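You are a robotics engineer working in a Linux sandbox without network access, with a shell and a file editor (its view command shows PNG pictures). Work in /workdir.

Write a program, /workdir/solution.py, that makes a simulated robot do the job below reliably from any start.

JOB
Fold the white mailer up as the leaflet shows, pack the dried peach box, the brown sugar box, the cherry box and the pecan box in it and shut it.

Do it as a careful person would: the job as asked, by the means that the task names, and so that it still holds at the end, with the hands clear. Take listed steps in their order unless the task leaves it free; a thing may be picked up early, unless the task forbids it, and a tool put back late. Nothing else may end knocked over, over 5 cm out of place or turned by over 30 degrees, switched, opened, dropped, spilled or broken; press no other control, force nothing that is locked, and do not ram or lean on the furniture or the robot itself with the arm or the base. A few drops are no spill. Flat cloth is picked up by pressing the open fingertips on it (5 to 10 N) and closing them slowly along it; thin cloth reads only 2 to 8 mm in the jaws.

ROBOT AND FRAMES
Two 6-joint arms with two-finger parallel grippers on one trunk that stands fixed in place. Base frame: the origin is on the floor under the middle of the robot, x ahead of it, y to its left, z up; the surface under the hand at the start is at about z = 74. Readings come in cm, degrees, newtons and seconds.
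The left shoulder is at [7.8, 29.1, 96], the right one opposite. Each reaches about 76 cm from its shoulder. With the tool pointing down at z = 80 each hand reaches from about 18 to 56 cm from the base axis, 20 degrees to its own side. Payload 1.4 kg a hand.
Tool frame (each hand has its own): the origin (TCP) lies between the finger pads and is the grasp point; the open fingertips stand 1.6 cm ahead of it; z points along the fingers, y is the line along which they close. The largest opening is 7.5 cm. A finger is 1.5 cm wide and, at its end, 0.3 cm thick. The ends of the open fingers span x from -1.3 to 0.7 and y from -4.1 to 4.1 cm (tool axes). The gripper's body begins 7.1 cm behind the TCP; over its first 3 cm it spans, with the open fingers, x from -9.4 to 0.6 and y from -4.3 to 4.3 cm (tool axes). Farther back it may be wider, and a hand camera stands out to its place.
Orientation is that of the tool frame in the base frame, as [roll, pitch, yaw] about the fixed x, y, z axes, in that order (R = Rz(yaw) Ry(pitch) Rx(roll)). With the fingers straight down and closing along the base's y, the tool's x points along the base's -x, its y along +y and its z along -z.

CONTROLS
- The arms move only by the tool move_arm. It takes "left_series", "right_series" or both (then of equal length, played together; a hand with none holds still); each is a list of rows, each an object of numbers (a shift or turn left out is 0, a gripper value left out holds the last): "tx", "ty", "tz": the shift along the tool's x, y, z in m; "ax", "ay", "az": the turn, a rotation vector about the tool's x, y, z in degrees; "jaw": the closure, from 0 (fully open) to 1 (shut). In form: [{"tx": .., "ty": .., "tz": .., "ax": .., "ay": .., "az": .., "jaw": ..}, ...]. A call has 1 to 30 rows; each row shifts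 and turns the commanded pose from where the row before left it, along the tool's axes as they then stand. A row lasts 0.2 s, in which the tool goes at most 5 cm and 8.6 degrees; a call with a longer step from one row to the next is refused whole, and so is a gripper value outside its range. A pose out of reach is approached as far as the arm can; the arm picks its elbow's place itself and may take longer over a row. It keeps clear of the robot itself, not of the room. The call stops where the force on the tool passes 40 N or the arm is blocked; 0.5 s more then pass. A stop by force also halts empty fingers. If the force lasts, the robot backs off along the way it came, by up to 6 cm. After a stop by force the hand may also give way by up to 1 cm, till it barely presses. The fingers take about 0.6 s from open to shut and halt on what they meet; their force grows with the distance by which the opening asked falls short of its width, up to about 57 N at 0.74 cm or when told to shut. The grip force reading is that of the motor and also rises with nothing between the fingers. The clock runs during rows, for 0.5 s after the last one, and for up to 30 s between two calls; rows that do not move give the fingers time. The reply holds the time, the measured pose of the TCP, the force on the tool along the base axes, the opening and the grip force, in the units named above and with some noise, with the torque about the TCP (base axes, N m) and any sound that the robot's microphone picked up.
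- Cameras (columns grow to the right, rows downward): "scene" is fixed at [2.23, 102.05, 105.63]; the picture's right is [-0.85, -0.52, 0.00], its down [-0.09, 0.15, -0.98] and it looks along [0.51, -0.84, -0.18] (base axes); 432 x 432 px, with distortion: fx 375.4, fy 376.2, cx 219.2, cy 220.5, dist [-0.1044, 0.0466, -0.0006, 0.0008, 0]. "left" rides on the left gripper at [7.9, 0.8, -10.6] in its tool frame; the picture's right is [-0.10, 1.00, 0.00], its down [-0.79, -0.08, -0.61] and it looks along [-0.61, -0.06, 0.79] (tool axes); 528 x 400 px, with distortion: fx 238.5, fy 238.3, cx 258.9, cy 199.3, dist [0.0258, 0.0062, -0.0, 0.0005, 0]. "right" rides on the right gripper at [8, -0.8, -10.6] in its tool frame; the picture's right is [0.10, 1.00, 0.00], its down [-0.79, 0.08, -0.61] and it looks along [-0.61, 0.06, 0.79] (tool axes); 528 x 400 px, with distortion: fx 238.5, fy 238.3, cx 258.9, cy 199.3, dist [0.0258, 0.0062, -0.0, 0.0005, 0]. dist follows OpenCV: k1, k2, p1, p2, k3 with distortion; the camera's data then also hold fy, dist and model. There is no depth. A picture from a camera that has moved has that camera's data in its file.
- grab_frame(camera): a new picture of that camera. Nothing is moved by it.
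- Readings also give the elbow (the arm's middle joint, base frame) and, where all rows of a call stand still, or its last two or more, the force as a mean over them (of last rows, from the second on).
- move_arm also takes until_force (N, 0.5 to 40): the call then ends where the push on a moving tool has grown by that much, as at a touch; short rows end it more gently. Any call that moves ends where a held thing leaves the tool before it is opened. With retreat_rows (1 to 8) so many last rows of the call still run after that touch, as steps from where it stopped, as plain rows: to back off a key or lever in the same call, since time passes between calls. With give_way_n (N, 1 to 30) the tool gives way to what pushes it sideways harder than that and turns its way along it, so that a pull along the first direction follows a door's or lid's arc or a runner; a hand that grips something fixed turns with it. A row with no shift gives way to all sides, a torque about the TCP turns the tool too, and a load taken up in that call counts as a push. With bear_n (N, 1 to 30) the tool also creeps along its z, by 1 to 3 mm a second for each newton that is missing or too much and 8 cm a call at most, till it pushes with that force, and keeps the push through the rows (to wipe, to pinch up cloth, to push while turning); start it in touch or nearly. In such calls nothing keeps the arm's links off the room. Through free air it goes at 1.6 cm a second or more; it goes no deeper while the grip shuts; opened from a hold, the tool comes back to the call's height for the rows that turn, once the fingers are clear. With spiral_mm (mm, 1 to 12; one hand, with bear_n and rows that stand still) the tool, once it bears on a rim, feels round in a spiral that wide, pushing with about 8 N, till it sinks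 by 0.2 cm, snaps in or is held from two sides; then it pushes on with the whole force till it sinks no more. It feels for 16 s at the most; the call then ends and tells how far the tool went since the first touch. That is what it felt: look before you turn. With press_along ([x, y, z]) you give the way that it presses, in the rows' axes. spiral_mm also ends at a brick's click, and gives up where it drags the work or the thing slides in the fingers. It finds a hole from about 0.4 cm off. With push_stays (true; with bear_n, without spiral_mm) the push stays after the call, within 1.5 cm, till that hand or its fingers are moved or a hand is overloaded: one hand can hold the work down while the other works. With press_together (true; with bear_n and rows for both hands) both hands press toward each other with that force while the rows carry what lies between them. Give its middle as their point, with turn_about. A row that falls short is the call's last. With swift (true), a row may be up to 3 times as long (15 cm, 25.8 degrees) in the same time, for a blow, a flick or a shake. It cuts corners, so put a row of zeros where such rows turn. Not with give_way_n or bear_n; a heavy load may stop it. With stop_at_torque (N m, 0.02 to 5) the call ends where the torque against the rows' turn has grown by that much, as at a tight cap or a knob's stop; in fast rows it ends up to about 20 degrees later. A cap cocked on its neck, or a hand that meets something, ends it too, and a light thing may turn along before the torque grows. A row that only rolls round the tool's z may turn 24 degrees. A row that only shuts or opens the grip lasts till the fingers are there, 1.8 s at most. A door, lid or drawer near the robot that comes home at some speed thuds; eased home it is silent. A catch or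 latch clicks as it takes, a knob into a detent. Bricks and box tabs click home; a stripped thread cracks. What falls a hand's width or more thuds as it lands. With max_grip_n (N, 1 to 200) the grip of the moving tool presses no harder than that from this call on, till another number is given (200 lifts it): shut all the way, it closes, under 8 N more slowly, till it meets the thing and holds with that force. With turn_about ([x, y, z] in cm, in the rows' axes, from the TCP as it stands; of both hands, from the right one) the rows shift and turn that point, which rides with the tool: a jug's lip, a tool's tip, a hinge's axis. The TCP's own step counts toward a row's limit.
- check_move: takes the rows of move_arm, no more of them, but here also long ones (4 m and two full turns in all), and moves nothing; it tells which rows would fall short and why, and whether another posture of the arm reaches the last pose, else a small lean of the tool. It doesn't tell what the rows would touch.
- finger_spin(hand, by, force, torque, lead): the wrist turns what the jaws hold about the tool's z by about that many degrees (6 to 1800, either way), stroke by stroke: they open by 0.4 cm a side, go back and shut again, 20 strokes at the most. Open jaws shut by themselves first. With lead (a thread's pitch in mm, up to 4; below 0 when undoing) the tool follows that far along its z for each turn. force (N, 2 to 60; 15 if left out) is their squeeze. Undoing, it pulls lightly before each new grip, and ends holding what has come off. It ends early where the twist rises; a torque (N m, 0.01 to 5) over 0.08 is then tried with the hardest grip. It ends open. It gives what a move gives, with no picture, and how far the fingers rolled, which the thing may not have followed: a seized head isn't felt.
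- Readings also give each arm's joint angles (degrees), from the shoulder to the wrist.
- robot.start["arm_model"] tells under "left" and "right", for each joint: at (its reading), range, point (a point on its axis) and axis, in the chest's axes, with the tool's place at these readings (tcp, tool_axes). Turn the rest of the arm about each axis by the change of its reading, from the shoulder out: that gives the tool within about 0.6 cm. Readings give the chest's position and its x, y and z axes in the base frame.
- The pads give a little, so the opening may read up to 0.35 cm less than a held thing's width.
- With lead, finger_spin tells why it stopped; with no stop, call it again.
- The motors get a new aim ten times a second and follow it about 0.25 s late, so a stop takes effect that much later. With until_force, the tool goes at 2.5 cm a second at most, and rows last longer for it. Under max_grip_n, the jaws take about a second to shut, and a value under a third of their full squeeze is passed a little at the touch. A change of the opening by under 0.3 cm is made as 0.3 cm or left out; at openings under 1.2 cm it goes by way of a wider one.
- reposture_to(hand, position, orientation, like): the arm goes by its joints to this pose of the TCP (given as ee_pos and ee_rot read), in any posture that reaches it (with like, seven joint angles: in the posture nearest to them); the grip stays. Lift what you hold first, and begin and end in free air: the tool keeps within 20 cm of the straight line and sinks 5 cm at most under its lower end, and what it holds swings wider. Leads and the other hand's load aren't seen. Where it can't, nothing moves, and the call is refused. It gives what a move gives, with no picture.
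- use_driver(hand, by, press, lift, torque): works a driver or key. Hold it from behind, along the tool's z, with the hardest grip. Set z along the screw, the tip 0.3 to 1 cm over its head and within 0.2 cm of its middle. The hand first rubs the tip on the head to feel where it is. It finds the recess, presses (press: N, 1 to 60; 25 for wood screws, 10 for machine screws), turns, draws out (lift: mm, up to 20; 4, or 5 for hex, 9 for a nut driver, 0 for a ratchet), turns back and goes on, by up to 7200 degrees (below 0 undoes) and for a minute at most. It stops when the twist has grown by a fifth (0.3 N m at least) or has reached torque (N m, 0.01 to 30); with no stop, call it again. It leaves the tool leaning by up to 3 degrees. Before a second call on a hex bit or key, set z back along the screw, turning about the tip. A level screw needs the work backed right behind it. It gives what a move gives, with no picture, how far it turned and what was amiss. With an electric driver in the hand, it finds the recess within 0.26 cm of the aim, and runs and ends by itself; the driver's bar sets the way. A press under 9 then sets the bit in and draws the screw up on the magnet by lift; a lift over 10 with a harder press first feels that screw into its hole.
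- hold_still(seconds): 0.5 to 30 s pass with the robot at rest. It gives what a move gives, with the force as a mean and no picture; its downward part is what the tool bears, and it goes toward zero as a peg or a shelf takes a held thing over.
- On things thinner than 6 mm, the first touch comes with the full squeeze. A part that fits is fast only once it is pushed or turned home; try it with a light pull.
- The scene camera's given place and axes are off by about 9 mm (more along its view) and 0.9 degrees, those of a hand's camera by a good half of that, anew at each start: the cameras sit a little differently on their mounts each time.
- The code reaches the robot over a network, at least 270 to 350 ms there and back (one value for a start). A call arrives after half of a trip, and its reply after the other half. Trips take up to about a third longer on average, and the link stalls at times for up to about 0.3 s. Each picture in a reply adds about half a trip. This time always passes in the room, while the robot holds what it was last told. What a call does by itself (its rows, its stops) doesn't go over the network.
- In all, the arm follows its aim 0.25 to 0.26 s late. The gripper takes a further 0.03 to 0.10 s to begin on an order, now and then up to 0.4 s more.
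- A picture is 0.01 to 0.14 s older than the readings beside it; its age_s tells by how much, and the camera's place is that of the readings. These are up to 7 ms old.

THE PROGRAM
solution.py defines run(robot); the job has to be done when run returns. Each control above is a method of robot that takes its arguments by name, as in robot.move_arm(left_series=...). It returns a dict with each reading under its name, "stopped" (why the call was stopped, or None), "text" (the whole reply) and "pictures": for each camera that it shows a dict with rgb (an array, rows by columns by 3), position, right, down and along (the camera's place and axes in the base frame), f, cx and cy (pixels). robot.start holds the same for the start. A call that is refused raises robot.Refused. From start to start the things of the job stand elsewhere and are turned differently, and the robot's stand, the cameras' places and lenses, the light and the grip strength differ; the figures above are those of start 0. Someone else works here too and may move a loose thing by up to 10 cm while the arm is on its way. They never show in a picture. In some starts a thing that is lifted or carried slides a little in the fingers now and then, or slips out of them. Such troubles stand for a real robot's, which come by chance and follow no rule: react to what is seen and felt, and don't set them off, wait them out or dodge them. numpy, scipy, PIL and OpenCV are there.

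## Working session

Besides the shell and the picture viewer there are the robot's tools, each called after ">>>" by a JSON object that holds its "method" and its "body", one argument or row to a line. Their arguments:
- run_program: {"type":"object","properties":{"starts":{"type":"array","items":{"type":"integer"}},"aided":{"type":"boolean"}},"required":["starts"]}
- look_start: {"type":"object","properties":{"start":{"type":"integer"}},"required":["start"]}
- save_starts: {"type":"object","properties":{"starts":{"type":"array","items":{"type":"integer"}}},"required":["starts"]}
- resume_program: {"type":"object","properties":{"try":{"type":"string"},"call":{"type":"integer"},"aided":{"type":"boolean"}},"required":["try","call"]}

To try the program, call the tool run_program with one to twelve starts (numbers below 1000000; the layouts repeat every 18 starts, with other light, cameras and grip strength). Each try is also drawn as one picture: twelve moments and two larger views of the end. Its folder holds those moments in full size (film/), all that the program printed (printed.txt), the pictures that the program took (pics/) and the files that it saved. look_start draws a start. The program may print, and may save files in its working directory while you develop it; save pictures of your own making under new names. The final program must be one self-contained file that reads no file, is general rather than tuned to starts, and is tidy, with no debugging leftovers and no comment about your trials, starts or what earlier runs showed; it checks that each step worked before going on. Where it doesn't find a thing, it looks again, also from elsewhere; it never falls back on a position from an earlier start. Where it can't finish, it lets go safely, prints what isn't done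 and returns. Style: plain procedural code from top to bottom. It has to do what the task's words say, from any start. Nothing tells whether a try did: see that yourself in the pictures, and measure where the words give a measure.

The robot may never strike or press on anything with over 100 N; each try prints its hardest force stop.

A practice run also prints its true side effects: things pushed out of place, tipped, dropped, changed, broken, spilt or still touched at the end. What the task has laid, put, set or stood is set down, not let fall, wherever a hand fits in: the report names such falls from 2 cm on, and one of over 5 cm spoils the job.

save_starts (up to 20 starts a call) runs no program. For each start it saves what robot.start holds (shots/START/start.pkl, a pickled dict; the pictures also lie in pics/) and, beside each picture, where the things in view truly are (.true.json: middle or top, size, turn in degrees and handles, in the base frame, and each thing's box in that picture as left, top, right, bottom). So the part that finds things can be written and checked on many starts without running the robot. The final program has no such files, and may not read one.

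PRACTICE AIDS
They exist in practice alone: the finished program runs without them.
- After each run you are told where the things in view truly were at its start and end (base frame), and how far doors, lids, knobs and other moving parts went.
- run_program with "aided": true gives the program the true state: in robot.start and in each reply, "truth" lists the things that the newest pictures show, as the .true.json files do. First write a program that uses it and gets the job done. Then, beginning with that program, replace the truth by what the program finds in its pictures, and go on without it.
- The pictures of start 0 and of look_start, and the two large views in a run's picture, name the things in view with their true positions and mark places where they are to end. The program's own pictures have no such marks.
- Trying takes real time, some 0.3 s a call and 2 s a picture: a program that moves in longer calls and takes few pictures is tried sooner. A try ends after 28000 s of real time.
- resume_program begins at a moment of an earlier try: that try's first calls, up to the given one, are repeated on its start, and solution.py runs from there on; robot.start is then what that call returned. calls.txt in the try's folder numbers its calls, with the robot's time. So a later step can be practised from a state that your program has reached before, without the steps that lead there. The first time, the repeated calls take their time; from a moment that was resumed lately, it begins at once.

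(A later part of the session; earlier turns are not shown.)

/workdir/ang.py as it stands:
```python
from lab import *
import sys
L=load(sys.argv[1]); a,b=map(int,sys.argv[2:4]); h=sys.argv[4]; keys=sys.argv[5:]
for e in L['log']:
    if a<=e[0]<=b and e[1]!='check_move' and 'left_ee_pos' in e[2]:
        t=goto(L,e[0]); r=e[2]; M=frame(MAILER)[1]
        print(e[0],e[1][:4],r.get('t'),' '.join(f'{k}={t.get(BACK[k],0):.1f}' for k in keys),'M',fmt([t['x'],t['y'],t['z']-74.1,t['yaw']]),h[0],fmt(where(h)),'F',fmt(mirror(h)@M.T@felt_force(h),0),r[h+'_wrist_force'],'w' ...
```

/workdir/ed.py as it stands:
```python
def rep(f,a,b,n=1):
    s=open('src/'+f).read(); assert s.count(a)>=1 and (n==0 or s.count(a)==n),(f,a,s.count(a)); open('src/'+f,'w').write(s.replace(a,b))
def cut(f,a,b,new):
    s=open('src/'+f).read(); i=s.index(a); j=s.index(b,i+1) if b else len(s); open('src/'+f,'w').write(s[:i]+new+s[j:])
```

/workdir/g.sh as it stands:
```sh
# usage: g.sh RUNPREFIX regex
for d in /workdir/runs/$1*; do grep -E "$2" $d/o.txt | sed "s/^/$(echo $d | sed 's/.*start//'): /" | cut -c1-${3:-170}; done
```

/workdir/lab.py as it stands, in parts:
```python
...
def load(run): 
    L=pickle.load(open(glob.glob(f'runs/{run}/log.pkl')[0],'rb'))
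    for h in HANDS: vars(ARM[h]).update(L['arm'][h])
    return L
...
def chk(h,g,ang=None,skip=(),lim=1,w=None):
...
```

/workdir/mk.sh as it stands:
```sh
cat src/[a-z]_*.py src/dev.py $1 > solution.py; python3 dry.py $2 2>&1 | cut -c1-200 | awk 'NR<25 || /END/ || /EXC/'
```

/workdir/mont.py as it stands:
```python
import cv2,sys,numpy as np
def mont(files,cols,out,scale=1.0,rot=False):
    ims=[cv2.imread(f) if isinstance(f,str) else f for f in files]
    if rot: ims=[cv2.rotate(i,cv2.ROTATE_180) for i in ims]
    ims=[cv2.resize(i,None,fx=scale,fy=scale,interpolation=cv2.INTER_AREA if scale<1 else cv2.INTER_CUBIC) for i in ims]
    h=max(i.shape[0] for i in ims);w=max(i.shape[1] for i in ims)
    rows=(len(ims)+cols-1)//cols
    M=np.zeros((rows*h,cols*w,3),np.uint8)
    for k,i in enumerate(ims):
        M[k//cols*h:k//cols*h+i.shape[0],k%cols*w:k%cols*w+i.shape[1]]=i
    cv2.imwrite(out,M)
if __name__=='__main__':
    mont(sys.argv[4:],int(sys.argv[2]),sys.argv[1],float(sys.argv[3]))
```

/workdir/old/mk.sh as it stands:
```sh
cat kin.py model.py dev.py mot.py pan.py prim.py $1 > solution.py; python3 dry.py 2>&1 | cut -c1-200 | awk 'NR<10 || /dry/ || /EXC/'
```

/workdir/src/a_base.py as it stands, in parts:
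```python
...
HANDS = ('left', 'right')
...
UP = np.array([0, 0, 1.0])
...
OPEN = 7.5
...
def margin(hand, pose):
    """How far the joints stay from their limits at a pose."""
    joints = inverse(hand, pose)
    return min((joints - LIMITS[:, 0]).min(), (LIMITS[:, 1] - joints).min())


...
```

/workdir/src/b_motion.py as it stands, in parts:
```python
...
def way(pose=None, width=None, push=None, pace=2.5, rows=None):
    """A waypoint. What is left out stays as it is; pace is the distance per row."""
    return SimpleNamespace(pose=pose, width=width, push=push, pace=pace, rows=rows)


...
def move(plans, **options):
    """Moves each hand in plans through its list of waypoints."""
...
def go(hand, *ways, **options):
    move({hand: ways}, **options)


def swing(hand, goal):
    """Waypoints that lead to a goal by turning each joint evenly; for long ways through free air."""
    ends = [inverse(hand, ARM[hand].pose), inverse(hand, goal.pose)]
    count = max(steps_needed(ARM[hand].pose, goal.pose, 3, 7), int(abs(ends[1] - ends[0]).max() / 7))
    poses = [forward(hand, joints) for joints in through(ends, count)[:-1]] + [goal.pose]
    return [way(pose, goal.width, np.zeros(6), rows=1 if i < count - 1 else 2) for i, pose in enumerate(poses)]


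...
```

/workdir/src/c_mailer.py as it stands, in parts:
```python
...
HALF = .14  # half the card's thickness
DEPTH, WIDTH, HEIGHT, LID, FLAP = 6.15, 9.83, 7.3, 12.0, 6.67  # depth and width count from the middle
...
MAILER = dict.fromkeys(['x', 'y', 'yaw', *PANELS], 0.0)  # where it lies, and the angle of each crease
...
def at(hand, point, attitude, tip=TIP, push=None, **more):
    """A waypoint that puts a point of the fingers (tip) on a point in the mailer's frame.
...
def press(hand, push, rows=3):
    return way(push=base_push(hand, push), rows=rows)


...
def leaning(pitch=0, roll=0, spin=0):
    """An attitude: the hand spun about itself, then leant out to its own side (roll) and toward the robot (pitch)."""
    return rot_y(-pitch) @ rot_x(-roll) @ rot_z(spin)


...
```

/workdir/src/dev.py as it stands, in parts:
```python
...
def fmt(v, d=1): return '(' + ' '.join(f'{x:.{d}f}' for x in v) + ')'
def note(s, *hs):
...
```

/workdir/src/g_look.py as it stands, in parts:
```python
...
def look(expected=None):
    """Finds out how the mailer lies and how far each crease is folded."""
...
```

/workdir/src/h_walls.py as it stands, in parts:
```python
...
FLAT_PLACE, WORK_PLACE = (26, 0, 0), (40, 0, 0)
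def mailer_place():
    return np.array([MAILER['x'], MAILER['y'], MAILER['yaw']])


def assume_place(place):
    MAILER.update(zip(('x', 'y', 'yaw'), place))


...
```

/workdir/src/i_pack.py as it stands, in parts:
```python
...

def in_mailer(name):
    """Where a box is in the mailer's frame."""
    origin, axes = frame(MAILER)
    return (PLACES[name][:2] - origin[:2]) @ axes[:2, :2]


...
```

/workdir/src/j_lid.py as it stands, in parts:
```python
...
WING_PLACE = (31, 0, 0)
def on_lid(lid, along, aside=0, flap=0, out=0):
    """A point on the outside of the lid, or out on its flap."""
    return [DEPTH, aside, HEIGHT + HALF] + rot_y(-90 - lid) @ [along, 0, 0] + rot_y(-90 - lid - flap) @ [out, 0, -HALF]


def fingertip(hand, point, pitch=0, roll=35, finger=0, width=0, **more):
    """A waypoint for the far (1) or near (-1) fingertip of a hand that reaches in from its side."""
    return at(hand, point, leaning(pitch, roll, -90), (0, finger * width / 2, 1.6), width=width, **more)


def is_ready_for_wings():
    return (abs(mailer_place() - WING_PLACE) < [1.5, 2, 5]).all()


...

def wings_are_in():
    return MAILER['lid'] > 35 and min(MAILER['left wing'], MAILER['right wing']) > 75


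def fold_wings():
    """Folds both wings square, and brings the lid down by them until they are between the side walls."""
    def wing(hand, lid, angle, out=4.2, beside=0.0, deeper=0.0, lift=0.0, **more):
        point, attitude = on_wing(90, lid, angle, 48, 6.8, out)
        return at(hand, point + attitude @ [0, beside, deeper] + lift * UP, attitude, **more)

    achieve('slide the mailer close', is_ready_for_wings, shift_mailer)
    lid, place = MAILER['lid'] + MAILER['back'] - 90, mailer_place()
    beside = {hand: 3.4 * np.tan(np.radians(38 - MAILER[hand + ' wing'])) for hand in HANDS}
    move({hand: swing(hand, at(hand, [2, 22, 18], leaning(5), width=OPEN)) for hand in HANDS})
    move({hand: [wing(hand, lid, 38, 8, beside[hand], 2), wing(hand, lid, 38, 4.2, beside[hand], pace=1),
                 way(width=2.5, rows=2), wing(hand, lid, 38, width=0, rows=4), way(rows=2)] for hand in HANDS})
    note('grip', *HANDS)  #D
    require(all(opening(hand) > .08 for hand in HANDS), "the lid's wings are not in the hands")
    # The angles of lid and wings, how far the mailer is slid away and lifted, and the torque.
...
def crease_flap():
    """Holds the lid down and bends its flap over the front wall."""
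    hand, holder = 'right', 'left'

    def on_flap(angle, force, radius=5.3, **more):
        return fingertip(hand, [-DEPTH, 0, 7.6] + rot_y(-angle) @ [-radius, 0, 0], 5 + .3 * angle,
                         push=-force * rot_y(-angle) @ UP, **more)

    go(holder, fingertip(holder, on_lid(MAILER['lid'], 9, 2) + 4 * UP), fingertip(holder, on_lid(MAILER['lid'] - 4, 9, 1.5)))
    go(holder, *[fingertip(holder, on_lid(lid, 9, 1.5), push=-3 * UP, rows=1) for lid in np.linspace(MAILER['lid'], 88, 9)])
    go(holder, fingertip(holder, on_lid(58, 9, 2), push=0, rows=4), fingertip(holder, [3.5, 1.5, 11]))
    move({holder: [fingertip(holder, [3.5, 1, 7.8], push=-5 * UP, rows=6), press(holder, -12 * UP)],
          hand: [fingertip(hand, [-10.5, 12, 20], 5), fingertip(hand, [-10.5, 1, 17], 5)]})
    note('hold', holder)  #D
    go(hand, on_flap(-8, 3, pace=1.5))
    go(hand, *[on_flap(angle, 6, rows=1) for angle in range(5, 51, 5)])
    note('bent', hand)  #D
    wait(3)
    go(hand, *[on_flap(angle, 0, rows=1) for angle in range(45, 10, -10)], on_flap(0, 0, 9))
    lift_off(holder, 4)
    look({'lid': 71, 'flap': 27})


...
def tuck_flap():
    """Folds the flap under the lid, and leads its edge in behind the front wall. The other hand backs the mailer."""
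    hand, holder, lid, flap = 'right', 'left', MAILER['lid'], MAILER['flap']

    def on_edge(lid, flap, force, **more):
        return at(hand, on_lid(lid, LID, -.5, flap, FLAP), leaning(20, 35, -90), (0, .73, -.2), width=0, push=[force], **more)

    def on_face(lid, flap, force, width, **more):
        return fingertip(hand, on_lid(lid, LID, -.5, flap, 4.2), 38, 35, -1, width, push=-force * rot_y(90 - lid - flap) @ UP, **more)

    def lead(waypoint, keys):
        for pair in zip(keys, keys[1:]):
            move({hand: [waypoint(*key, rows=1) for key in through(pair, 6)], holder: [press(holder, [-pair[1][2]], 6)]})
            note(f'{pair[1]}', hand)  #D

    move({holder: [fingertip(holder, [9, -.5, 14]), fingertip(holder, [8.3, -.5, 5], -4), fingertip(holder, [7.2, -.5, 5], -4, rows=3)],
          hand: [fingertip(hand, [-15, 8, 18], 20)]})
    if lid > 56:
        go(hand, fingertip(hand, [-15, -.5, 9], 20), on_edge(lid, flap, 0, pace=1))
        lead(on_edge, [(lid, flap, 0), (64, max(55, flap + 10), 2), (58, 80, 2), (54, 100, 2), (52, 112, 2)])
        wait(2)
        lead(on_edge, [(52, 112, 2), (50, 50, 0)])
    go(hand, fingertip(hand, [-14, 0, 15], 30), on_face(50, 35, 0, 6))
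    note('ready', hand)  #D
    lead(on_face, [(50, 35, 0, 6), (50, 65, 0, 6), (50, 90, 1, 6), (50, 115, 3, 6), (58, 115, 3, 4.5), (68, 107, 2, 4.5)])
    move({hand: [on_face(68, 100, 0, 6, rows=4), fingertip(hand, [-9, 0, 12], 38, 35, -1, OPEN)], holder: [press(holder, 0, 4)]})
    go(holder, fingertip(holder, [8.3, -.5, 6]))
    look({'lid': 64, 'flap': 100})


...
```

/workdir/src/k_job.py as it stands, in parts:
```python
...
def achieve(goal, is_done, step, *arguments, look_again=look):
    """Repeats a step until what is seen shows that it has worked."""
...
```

```bash
cd /workdir; export OMP_NUM_THREADS=1; sh g.sh 092 '^[0-9]+ (hold|bent|down)' 110 | head -60 | grep -v '^28'; python3 ang.py 092_start28 793 803 right L T F| cut -c1-130;  python3 ang.py 092_start28 1028 1057 left L T | cut -c1-130 | head -8;  python3 ang.py 092_start28 1028 1057 right L T | cut -c1-130
```

```text
29: 689 down L=81 T=-9 M(40.9 -0.7 0.0 -5.7) r(-8.1 1.8 9.3) e(0.4 0.7 -0.8) F(-2 0 0) w7.5 
29: 709 hold L=88 l(2.9 1.9 7.8) e(-0.6 0.9 0.0) F(1 -2 -13) 
29: 713 bent F=91 B=91 L=86 T=55 r(-10.2 2.0 3.0) e(-0.6 1.9 -0.5) F(9 -6 -12) 
30: 747 down L=73 T=-19 lW=89 M(39.7 -0.3 0.0 -4.0) r(-7.8 1.6 10.2) e(0.8 0.6 0.1) F(-1 -1 -5) w7.51 
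30: 767 hold B=91 L=88 l(2.6 1.6 7.9) e(-0.8 0.6 0.2) F(1 -1 -14) 
30: 771 bent F=91 L=86 T=55 r(-10.0 1.9 3.0) e(-0.5 1.8 -0.4) F(9 -7 -12) 
31: 697 down L=75 T=-19 M(39.0 -0.6 0.0 -4.6) r(-8.0 1.3 10.0) e(0.6 0.2 -0.1) F(-1 -0 -3) w7.5 
31: 717 hold L=88 l(2.7 1.7 8.1) e(-0.8 0.7 0.3) F(1 -2 -14) 
31: 721 bent F=91 L=87 T=55 r(-10.1 1.9 3.0) e(-0.5 1.8 -0.5) F(9 -7 -14) 
33: 685 down L=78 T=-11 M(40.6 -1.0 0.0 -8.0) r(-8.0 1.6 9.6) e(0.6 0.5 -0.5) F(-2 1 0) w7.49 
33: 705 hold B=91 L=88 l(3.0 1.9 7.9) e(-0.5 0.9 0.1) F(1 -2 -14) 
33: 709 bent F=91 L=86 T=56 r(-10.1 2.2 3.0) e(-0.5 2.1 -0.5) F(8 -6 -12) 
34: 681 down L=74 T=-16 M(40.0 -0.3 0.0 -4.6) r(-7.9 1.7 10.1) e(0.6 0.7 -0.0) F(-1 -1 -4) w7.5 
34: 701 hold L=88 l(2.7 1.7 8.0) e(-0.7 0.7 0.2) F(1 -1 -14) 
34: 705 bent F=91 B=91 L=86 T=55 r(-10.1 2.0 2.9) e(-0.5 1.9 -0.5) F(8 -6 -12) 
35: 644 down L=74 T=-18 M(39.4 -0.4 0.0 -4.0) r(-7.3 1.4 10.2) e(1.2 0.4 0.0) F(-2 -1 -4) w7.51 
35: 664 hold L=88 l(2.7 1.6 8.0) e(-0.8 0.6 0.2) F(1 -2 -15) 
35: 668 bent F=91 L=86 T=56 r(-9.9 1.5 3.3) e(-0.4 1.5 -0.2) F(8 -5 -12) 
36: 689 down L=77 T=-10 M(40.3 -0.9 0.0 -6.9) r(-7.7 1.5 9.8) e(0.8 0.4 -0.3) F(-2 -0 -3) w7.49 
36: 709 hold B=91 L=88 l(3.2 1.5 8.0) e(-0.3 0.5 0.3) F(1 -2 -14) 
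36: 713 bent F=91 L=86 T=54 r(-10.4 1.4 2.4) e(-0.8 1.3 -1.0) F(6 -1 -4) 
37: 696 down L=84 T=-1 M(41.3 -0.9 0.0 -2.9) r(-8.3 1.8 8.7) e(0.2 0.8 -1.4) F(-1 0 1) w7.46 
37: 716 hold L=88 l(3.0 1.8 8.0) e(-0.4 0.8 0.3) F(1 -2 -14) 
37: 720 bent F=91 B=91 L=86 T=56 r(-10.0 1.9 2.8) e(-0.5 1.8 -0.7) F(8 -6 -11) 
38: 754 down L=76 T=-15 M(40.5 -0.6 0.0 -4.0) r(-8.1 1.6 9.8) e(0.4 0.5 -0.3) F(-2 1 -0) w7.5 
38: 774 hold L=88 l(2.5 1.3 8.0) e(-0.9 0.3 0.2) F(1 -1 -13) 
38: 778 bent F=91 L=86 T=55 r(-10.3 2.1 2.8) e(-0.7 2.0 -0.6) F(10 -8 -16) 
39: 721 down L=78 T=-10 M(41.1 -0.1 0.0 -4.0) r(-7.9 1.4 9.7) e(0.6 0.4 -0.4) F(-1 0 -2) w7.49 
39: 741 hold L=88 l(2.5 1.3 8.0) e(-0.9 0.3 0.2) F(2 -1 -14) 
39: 745 bent F=91 B=91 L=87 T=55 r(-10.2 1.7 2.9) e(-0.6 1.6 -0.5) F(8 -5 -11) 
793 move 1171.8 L=65.2 T=1.0 F=89.5 M (44.1 -0.5 0.0 -1.7) r (-3.2 13.3 21.0) F (-0 0 1) [-6.4, -1.1, -1.4] w 0.0 45.1 
795 move 1175.0 L=88.3 T=0.9 F=89.5 M (44.1 -0.5 0.0 -1.7) r (-10.7 1.1 16.8) F (-0 0 2) [-4.6, -4.4, -1.5] w 0.0 45.1 
797 move 1177.5 L=88.1 T=7.4 F=89.6 M (44.1 -0.5 0.0 -1.7) r (-12.7 1.5 7.3) F (1 -2 -2) [0.7, -2.0, 5.4] w 0.0 44.9 
799 move 1180.7 L=87.9 T=29.0 F=91.1 M (44.1 -0.5 0.0 -1.7) r (-12.2 3.2 0.9) F (7 -3 -4) [-5.1, -1.0, 4.3] w 0.0 45.0 
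800 hold 1184.5 L=87.9 T=29.6 F=91.1 M (44.2 -0.5 0.0 -1.7) r (-12.1 3.3 0.8) F (7 -3 -3) [-4.8, -0.7, 4.6] w 0.0 44.4 
802 move 1186.9 L=89.3 T=8.4 F=91.0 M (44.2 -0.5 0.0 -1.7) r (-14.8 -0.2 8.1) F (0 -1 -2) [3.7, 3.8, -1.5] w 0.0 45.0 
1028 move 1479.4 L=87.8 T=21.2 M (48.1 -5.5 0.0 -9.2) l (7.2 -0.7 8.0) F (2 -2 -7) [11.0, -2.3, 4.5] w 0.0 44.6 
1030 move 1482.4 L=87.8 T=21.2 M (48.2 -5.5 0.0 -9.2) l (7.4 -0.8 7.9) F (1 -2 -6) [9.4, -2.2, 4.3] w 0.0 45.0 
1032 move 1484.8 L=87.8 T=21.2 M (48.2 -5.5 0.0 -9.2) l (7.5 -0.9 8.1) F (-1 -2 -6) [-8.8, 7.2, 9.0] w 0.0 45.0 
1034 move 1487.3 L=87.8 T=21.2 M (48.2 -5.5 0.0 -9.2) l (7.4 -0.9 8.1) F (-1 -2 -6) [-6.5, 5.5, 9.3] w 0.0 44.3 
1036 move 1489.7 L=87.8 T=21.2 M (48.2 -5.5 0.0 -9.2) l (7.4 -0.9 8.1) F (-1 -2 -6) [-5.4, 5.5, 9.3] w 0.0 44.8 
1038 move 1492.1 L=87.8 T=21.2 M (48.2 -5.5 0.0 -9.2) l (7.4 -0.9 8.1) F (-1 -2 -6) [-6.2, 5.1, 9.4] w 0.0 44.6 
1039 hold 1495.0 L=87.8 T=21.2 M (48.2 -5.5 0.0 -9.2) l (7.4 -0.9 8.1) F (-1 -2 -6) [-4.6, 5.0, 8.5] w 0.0 44.9 
1041 move 1497.5 L=80.2 T=21.2 M (48.2 -5.5 0.0 -9.7) l (7.9 -0.9 8.3) F (2 -2 -7) [-8.6, 4.0, -0.7] w 0.0 44.5 
1028 move 1479.4 L=87.8 T=21.2 M (48.1 -5.5 0.0 -9.2) r (-14.8 8.1 17.9) F (-0 -0 -0) [4.9, 1.5, 2.6] w 0.0 44.7 
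1030 move 1482.4 L=87.8 T=21.2 M (48.2 -5.5 0.0 -9.2) r (-12.2 -1.5 9.2) F (0 -0 -0) [-4.7, -4.4, 0.5] w 0.0 44.8 
1032 move 1484.8 L=87.8 T=21.2 M (48.2 -5.5 0.0 -9.2) r (-9.5 -1.5 8.4) F (0 -0 0) [-4.4, -3.0, 1.3] w 0.0 45.1 
1034 move 1487.3 L=87.8 T=21.2 M (48.2 -5.5 0.0 -9.2) r (-7.8 -1.4 7.5) F (-1 1 2) [-5.5, -3.3, 0.2] w 0.0 45.2 
1036 move 1489.7 L=87.8 T=21.2 M (48.2 -5.5 0.0 -9.2) r (-5.6 -1.5 7.5) F (-0 0 0) [-6.9, -3.1, 0.9] w 0.0 45.1 
1038 move 1492.1 L=87.8 T=21.2 M (48.2 -5.5 0.0 -9.2) r (-4.3 -1.5 7.4) F (-0 0 1) [-6.4, -4.1, 0.6] w 0.0 44.5 
1039 hold 1495.0 L=87.8 T=21.2 M (48.2 -5.5 0.0 -9.2) r (-4.3 -1.5 7.4) F (-0 0 1) [-5.5, -4.1, 1.6] w 0.0 43.9 
1041 move 1497.5 L=80.2 T=21.2 M (48.2 -5.5 0.0 -9.7) r (-9.6 -1.6 12.6) F (-1 1 1) [0.2, -2.1, -4.4] w 0.0 44.5 
1043 move 1500.1 L=79.5 T=21.2 M (48.2 -5.5 0.0 -9.7) r (-5.2 -0.4 17.2) F (2 -1 -2) [-4.8, -5.3, -0.1] w 6.02 0.1 
1045 move 1502.5 L=79.5 T=21.2 M (48.2 -5.5 0.0 -9.7) r (-4.8 -0.6 15.2) F (0 0 0) [-0.1, 1.3, 4.2] w 6.02 0.1 
1047 move 1504.9 L=87.8 T=21.2 M (48.2 -5.5 0.0 -9.7) r (-3.9 0.0 13.2) F (2 -1 -1) [-5.8, -3.3, 0.6] w 6.02 0.1 
1049 move 1507.3 L=87.8 T=21.2 M (48.2 -5.5 0.0 -9.7) r (-1.0 0.2 13.2) F (0 0 0) [-5.0, -4.1, 0.6] w 6.02 0.1 
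1051 move 1510.2 L=87.8 T=21.2 M (48.2 -5.5 0.0 -9.7) r (-1.6 0.1 11.8) F (0 -0 -0) [1.1, -1.1, 3.3] w 4.43 0.1 
1053 move 1512.6 L=87.8 T=21.2 M (48.2 -5.5 0.0 -9.7) r (-2.9 0.0 9.6) F (1 -1 -1) [1.5, 0.5, 4.0] w 4.43 0.1 
1055 move 1515.2 L=87.7 T=21.2 M (48.2 -5.5 0.0 -9.7) r (-5.7 -0.5 15.1) F (0 0 -1) [4.4, 2.9, -0.7] w 7.51 0.2 
1057 move 1516.6 L=87.6 T=21.2 M (48.2 -5.5 0.0 -9.7) r (-5.9 -0.1 14.8) F (2 -1 -2) [3.9, 2.9, -1.1] w 7.51 0.1 
```

```bash
cd /workdir; export OMP_NUM_THREADS=1; cat > t.py <<'E'
from lab import *
L=load('092_start28')
def slab(g):
    p,R=g.pose; H=np.array([[x,s*y,z] for s in (1,-1) for x,y,z in ((-9.4,4.3,-6.3),(.6,4.3,-6.3),(-9.4,4.3,-10.1),(.6,4.3,-10.1),(10.6,2.2,-10),(10.6,2.2,-13),(-7.2,2.8,-20),(-1.6,2.8,-20))])@R.T+p
    return np.hypot(np.maximum(H[:,0]-15,0),np.maximum(abs(H[:,2]-84.5)-3,0)).min()
for x in (35,36,37,38,39,40,41,42,43,44):
  s=f'{x} '
  for yaw in (0,-8):
    assume_place((x,0,yaw))
    s+=' | '+fmt([margin('left',fingertip('left',p,k).pose) for p,k in (([9,-.5,14],0),([8.3,-.5,5],-4),([3.5,1,7.8],0))],0)
    G=[fingertip('right',[-15,-.5,9],20),fingertip('right',[-14,0,15],30),fingertip('right',[-9,0,12],38),fingertip('right',[-10.5,0,3],20)]
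    s+=fmt([slab(g) for g in G])+fmt([margin('right',g.pose) for g in G],0)
  print(s)
for x in (28,31,35,40,44,48):
  for spin in (88,):
    assume_place((x,0,0)); print(x,[chk('left',at('left',[0,10+g,z],leaning(0,44,spin),(.6,0,1.6),width=OPEN),dict(F=90,B=90,L=l,lO=90,lt=90,lI=90,lW=w,lfe=90,lbe=90),lim=2.5) for g,z,l,w in ((0,3,59,88),(0,3,-54,22),(5,3,59,88))])
E
python3 t.py
```

```text
35  | (43 47 50)(0.0 4.1 3.7 1.4)(28 31 25 26) | (36 45 47)(0.0 3.4 3.3 1.5)(34 38 32 31)
36  | (42 47 49)(0.0 4.7 4.3 2.4)(28 31 26 28) | (34 45 47)(0.0 3.7 3.8 2.5)(35 38 32 32)
37  | (40 46 49)(0.9 4.8 5.0 3.1)(29 32 27 29) | (32 43 47)(0.4 4.1 4.4 3.4)(35 38 33 33)
38  | (38 46 49)(1.9 5.2 5.8 3.9)(30 32 28 30) | (30 38 46)(1.4 4.8 5.2 4.2)(36 39 34 34)
39  | (36 43 49)(2.9 5.7 6.7 4.8)(31 33 29 32) | (25 33 46)(2.4 5.4 6.0 5.1)(37 39 34 35)
40  | (31 39 48)(3.9 6.3 7.4 5.7)(32 34 30 33) | (19 28 46)(3.4 6.0 6.9 6.0)(38 40 35 37)
41  | (26 34 48)(4.7 7.0 8.2 6.7)(33 35 31 35) | (12 22 46)(4.1 6.6 7.8 7.0)(39 41 36 38)
42  | (20 29 48)(5.5 7.8 9.0 7.6)(35 36 32 36) | (1 15 45)(4.9 7.4 8.7 7.9)(40 41 37 39)
43  | (12 23 48)(6.4 8.6 9.8 8.6)(36 37 34 38) | (-15 6 43)(5.8 8.2 9.6 8.9)(41 42 39 41)
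44  | (2 16 48)(7.3 9.4 10.6 9.6)(37 38 35 40) | (-17 -15 40)(6.7 9.0 10.6 9.9)(42 43 40 43)
28 ['[ 10  31 150 -10  47 101] m17 z1.1 fin-floor:2.0 fin-F:1.7 fin-B:1.7 fin-lfe:0.4 fin-lbe:0.3 fin-lO:-0.1 fin-lI:0.5 fin-lW:2.0', '[ 10  31 150 -10  47 101] m17 z1.1 fin-floor:2.0 fin-F:1.7 fin-B:1.7 fin-lfe:0.4 fin-lbe:0.3 fin-lO:-0.1 fin-lI:0.5', '[ -3  32 147   5  46  83] m28 z1.1 ']
31 ['[  8  34 142  -4  47 100] m18 z1.1 fin-floor:2.0 fin-F:1.7 fin-B:1.7 fin-lfe:0.4 fin-lbe:0.3 fin-lO:-0.1 fin-lI:0.5 fin-lW:2.0', '[  8  34 142  -4  47 100] m18 z1.1 fin-floor:2.0 fin-F:1.7 fin-B:1.7 fin-lfe:0.4 fin-lbe:0.3 fin-lO:-0.1 fin-lI:0.5', '[ -3  35 139   9  46  84] m34 z1.1 ']
35 ['[  7  37 132   4  46  98] m20 z1.1 fin-floor:2.0 fin-F:1.7 fin-B:1.7 fin-lfe:0.4 fin-lbe:0.3 fin-lO:-0.1 fin-lI:0.5 fin-lW:2.0', '[  7  37 132   4  46  98] m20 z1.1 fin-floor:2.0 fin-F:1.7 fin-B:1.7 fin-lfe:0.4 fin-lbe:0.3 fin-lO:-0.1 fin-lI:0.5', '[ -2  38 129  15  46  85] m33 z1.1 ']
40 ['[  6  43 118  13  46  97] m21 z1.1 fin-floor:2.0 fin-F:1.7 fin-B:1.7 fin-lfe:0.4 fin-lbe:0.3 fin-lO:-0.1 fin-lI:0.5 fin-lW:2.0', '[  6  43 118  13  46  97] m21 z1.1 fin-floor:2.0 fin-F:1.7 fin-B:1.7 fin-lfe:0.4 fin-lbe:0.3 fin-lO:-0.1 fin-lI:0.5', '[ -2  44 116  22  46  85] m33 z1.1 ']
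44 ['[  6  48 106  20  46  96] m22 z1.1 fin-floor:2.0 fin-F:1.7 fin-B:1.7 fin-lfe:0.4 fin-lbe:0.3 fin-lO:-0.1 fin-lI:0.5 fin-lW:2.0', '[  6  48 106  20  46  96] m22 z1.1 fin-floor:2.0 fin-F:1.7 fin-B:1.7 fin-lfe:0.4 fin-lbe:0.3 fin-lO:-0.1 fin-lI:0.5', '[ -2  49 104  29  46  85] m33 z1.1 ']
48 ['[ 5 54 93 28 46 95] m23 z1.1 fin-floor:2.0 fin-F:1.7 fin-B:1.7 fin-lfe:0.4 fin-lbe:0.3 fin-lO:-0.1 fin-lI:0.5 fin-lW:2.0', '[ 5 54 93 28 46 95] m23 z1.1 fin-floor:2.0 fin-F:1.7 fin-B:1.7 fin-lfe:0.4 fin-lbe:0.3 fin-lO:-0.1 fin-lI:0.5', '[-2 55 91 36 46 86] m32 z1.1 ']
```

```bash
cd /workdir; export OMP_NUM_THREADS=1; cat > t1.py <<'E'
from ed import *
cut('j_lid.py',"def is_ready_for_wings","def wings_are_in",'')
rep('j_lid.py',"achieve('slide the mailer close', is_ready_for_wings, shift_mailer)","bring_mailer_to(WING_PLACE)")
rep('i_pack.py',"def in_mailer(name):",'''def slide_mailer(place):
    """Takes the folded mailer between the open hands, by its side walls, and slides it to a place."""
    def wall(hand, gap, height=3.5, **more):
        return at(hand, [0, WIDTH + HALF + gap, height], leaning(0, 38, 90), (.6, 0, 1.6), width=OPEN, **more)

    move({hand: swing(hand, wall(hand, 8, 12)) for hand in HANDS})
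    move({hand: [wall(hand, 3), wall(hand, 0, rows=4), press(hand, [0, -5])] for hand in HANDS})
    note('walls', *HANDS)  #D
    assume_place(place)
    move({hand: [wall(hand, 0, push=[0, -5], rows=14), way(rows=2)] for hand in HANDS})
    note('slid', *HANDS)  #D
    move({hand: [wall(hand, .5, push=0, rows=3), wall(hand, 5)] for hand in HANDS})
    look()


def bring_mailer_to(place):
    achieve('slide the mailer', lambda _: (abs(mailer_place() - place) < [1.5, 2, 6]).all(), slide_mailer, place)


def in_mailer(name):''')
rep('j_lid.py',"    go(holder, fingertip(holder, on_lid(MAILER['lid'], 9, 2) + 4 * UP)","    bring_mailer_to(WORK_PLACE)\n    go(holder, fingertip(holder, on_lid(MAILER['lid'], 9, 2) + 4 * UP)")
rep('j_lid.py',"    hand, holder, lid, flap = 'right', 'left', MAILER['lid'], MAILER['flap']\n","    hand, holder = 'right', 'left'\n")
rep('j_lid.py',"    move({holder: [fingertip(holder, [9, -.5, 14])","    bring_mailer_to(WORK_PLACE)\n    lid, flap = MAILER['lid'], MAILER['flap']\n    move({holder: [fingertip(holder, [9, -.5, 14])")
rep('j_lid.py',"fingertip(hand, [-15, -.5, 9], 20)","fingertip(hand, [-14.4, -.5, 9], 13)")
rep('j_lid.py',"radius=5.3","radius=4.3")
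rep('j_lid.py',"go(hand, on_flap(-8, 3, pace=1.5))","go(hand, on_flap(-12, 0, pace=1.5), on_flap(-4, 3, rows=2))")
E
python3 t1.py; sh mk.sh x0.py | grep -v FAR; sh g.sh 092 'held (bro|dri)' | sed 's/) [A-Za-z].*/)/' | awk '{$3="";printf "%s%s", $0, (NR%3? " | ":"\n")}'
```

```text
The mailer is folded, packed and shut.
SLAB make_room:1738>set_boxes_aside:1733>park:963>set_down:931>carry:925 4.0 right 1
SLAB make_room:1738>set_boxes_aside:1733>park:963>set_down:932 3.0 right 6
SLAB fold_mailer:1753>raise_front_wall:1345 3.9 left 9
END real 11 cpu 11 732
28: 90  bro 1.33 (-0.2 0.0)(-0.6 0.5) | 28: 485  dri 1.29 (0.2 -0.0)(-0.1 -0.2) | 28: 494  dri 0.46 (0.6 0.0)(-0.2 0.3)
28: 525  bro 0.70 (0.4 0.0)(-1.1 0.4) | 28: 569  bro 1.01 (0.0 0.0)(-1.0 0.3) | 28: 578  bro 0.35 (4.1 -0.6)(-0.5 0.3)
29: 94  dri 1.26 (-0.4 -0.0)(-1.0 0.0) | 29: 489  dri 0.81 (-0.4 0.0)(-0.9 -0.0) | 29: 498  dri 0.67 (-0.2 0.0)(-0.8 -0.1)
29: 529  bro 1.15 (0.4 -0.0)(-0.1 0.3) | 29: 538  bro 0.56 (3.8 0.3)(-0.2 0.0) | 30: 90  dri 1.29 (0.0 0.0)(-0.2 -0.0)
30: 165  bro 1.26 (-0.8 0.0)(0.0 0.6) | 30: 547  dri 1.11 (-0.4 0.2)(-0.4 0.5) | 30: 556  dri 0.43 (0.0 0.0)(-0.5 0.3)
30: 587  bro 1.04 (-0.2 -0.0)(-0.9 0.5) | 30: 596  bro 0.97 (-0.2 0.0)(-0.5 0.4) | 31: 86  bro 1.30 (0.2 -0.0)(0.5 0.5)
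31: 497  dri 0.76 (-0.8 0.0)(-0.3 -0.3) | 31: 506  dri 1.10 (-0.6 0.0)(-0.1 -0.2) | 31: 537  bro 1.09 (-0.2 -0.0)(0.1 -0.1)
31: 546  bro 0.43 (-0.2 0.0)(0.1 -0.2) | 33: 146  bro 1.20 (-0.2 -0.0)(-0.1 -0.2) | 33: 485  dri 0.81 (0.0 0.0)(-0.1 -0.2)
33: 494  dri 0.92 (0.2 -0.0)(0.0 -0.2) | 33: 525  bro 0.97 (-0.2 -0.0)(-0.7 0.0) | 33: 534  bro 0.46 (-0.2 0.0)(-0.5 0.0)
34: 132  bro 0.99 (0.4 -0.0)(-0.3 0.4) | 34: 481  dri 0.99 (-0.8 -0.0)(-0.7 0.2) | 34: 490  dri 0.50 (-0.6 0.0)(-0.9 0.2)
34: 521  bro 1.20 (-0.4 0.0)(-0.8 0.2) | 34: 530  bro 0.52 (0.4 -0.0)(-0.6 0.2) | 35: 444  dri 1.05 (-0.9 -0.0)(-0.6 -0.0)
35: 453  dri 0.79 (-0.8 0.0)(-0.3 -0.2) | 35: 484  bro 1.43 (-0.2 0.0)(-0.1 -0.7) | 35: 493  bro 0.65 (0.0 0.0)(0.3 -0.1)
36: 142  bro 1.09 (0.2 -0.0)(-0.0 -0.6) | 36: 489  dri 0.80 (-0.4 0.0)(-0.1 -0.3) | 36: 498  dri 0.45 (4.0 0.5)(0.1 -0.2)
36: 529  bro 1.02 (0.0 0.0)(0.2 -0.3) | 36: 538  bro 0.55 (0.0 0.0)(0.0 -0.3) | 37: 78  bro 1.49 (0.0 0.0)(-0.4 0.5)
37: 153  dri 1.36 (0.2 0.0)(-0.1 0.2) | 37: 496  dri 0.77 (-0.2 0.2)(-0.4 -0.0) | 37: 505  dri 0.64 (0.0 0.0)(-0.6 0.1)
37: 536  bro 0.93 (-1.1 0.0)(-1.3 0.1) | 37: 545  bro 0.86 (-1.1 0.1)(-1.1 0.1) | 38: 128  bro 1.48 (0.0 0.0)(0.0 0.6)
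38: 153  dri 1.21 (0.0 0.0)(-0.6 -0.7) | 38: 554  dri 0.78 (-1.1 0.0)(-1.6 -0.0) | 38: 563  dri 0.89 (-0.9 0.0)(-1.5 0.1)
38: 594  bro 0.95 (-0.4 -0.0)(-1.2 0.1) | 38: 603  bro 0.64 (-0.2 0.0)(-1.3 0.1) | 39: 136  bro 1.14 (-0.8 0.0)(-1.1 -0.4)
39: 521  dri 1.15 (-0.8 0.0)(-0.7 -0.4) | 39: 530  dri 0.82 (-0.6 -0.0)(-0.9 0.3) | 39: 561  bro 1.23 (0.2 -0.0)(-0.9 0.5)
39: 570  bro 0.55 (4.2 -0.5)(-0.7 0.4) | 
```

```bash
cd /workdir; ls; wc -l src/*.py; cat mk.sh; cat x0.py
```

```text
BX.pkl
CAL.pkl
V.pkl
an.py
ang.py
bx.py
cal1.py
dev.py
dry.py
ed.py
fit0.py
g.sh
jump.py
kin.py
lab.py
lk.py
mk.sh
model.py
mont.py
mot.py
o.sh
o.txt
old
pan.py
pics
prim.py
prim_v1.py
pv.py
q.py
rad.py
runs
shots
show.py
solution.py
src
start0
t.py
t1.py
t10.py
t4.py
t5.py
t6.py
t7.py
t8.py
t9.py
tt.py
v
x0.py
x1.py
x2.py
  183 src/a_base.py
  209 src/b_motion.py
   98 src/c_mailer.py
  233 src/d_calib.py
   77 src/dev.py
   77 src/e_goods.py
  166 src/f_handling.py
  193 src/g_look.py
  344 src/h_walls.py
   55 src/i_pack.py
  135 src/j_lid.py
   89 src/k_job.py
 1859 total
cat src/[a-z]_*.py src/dev.py $1 > solution.py; python3 dry.py $2 2>&1 | cut -c1-200 | awk 'NR<25 || /END/ || /EXC/'
```

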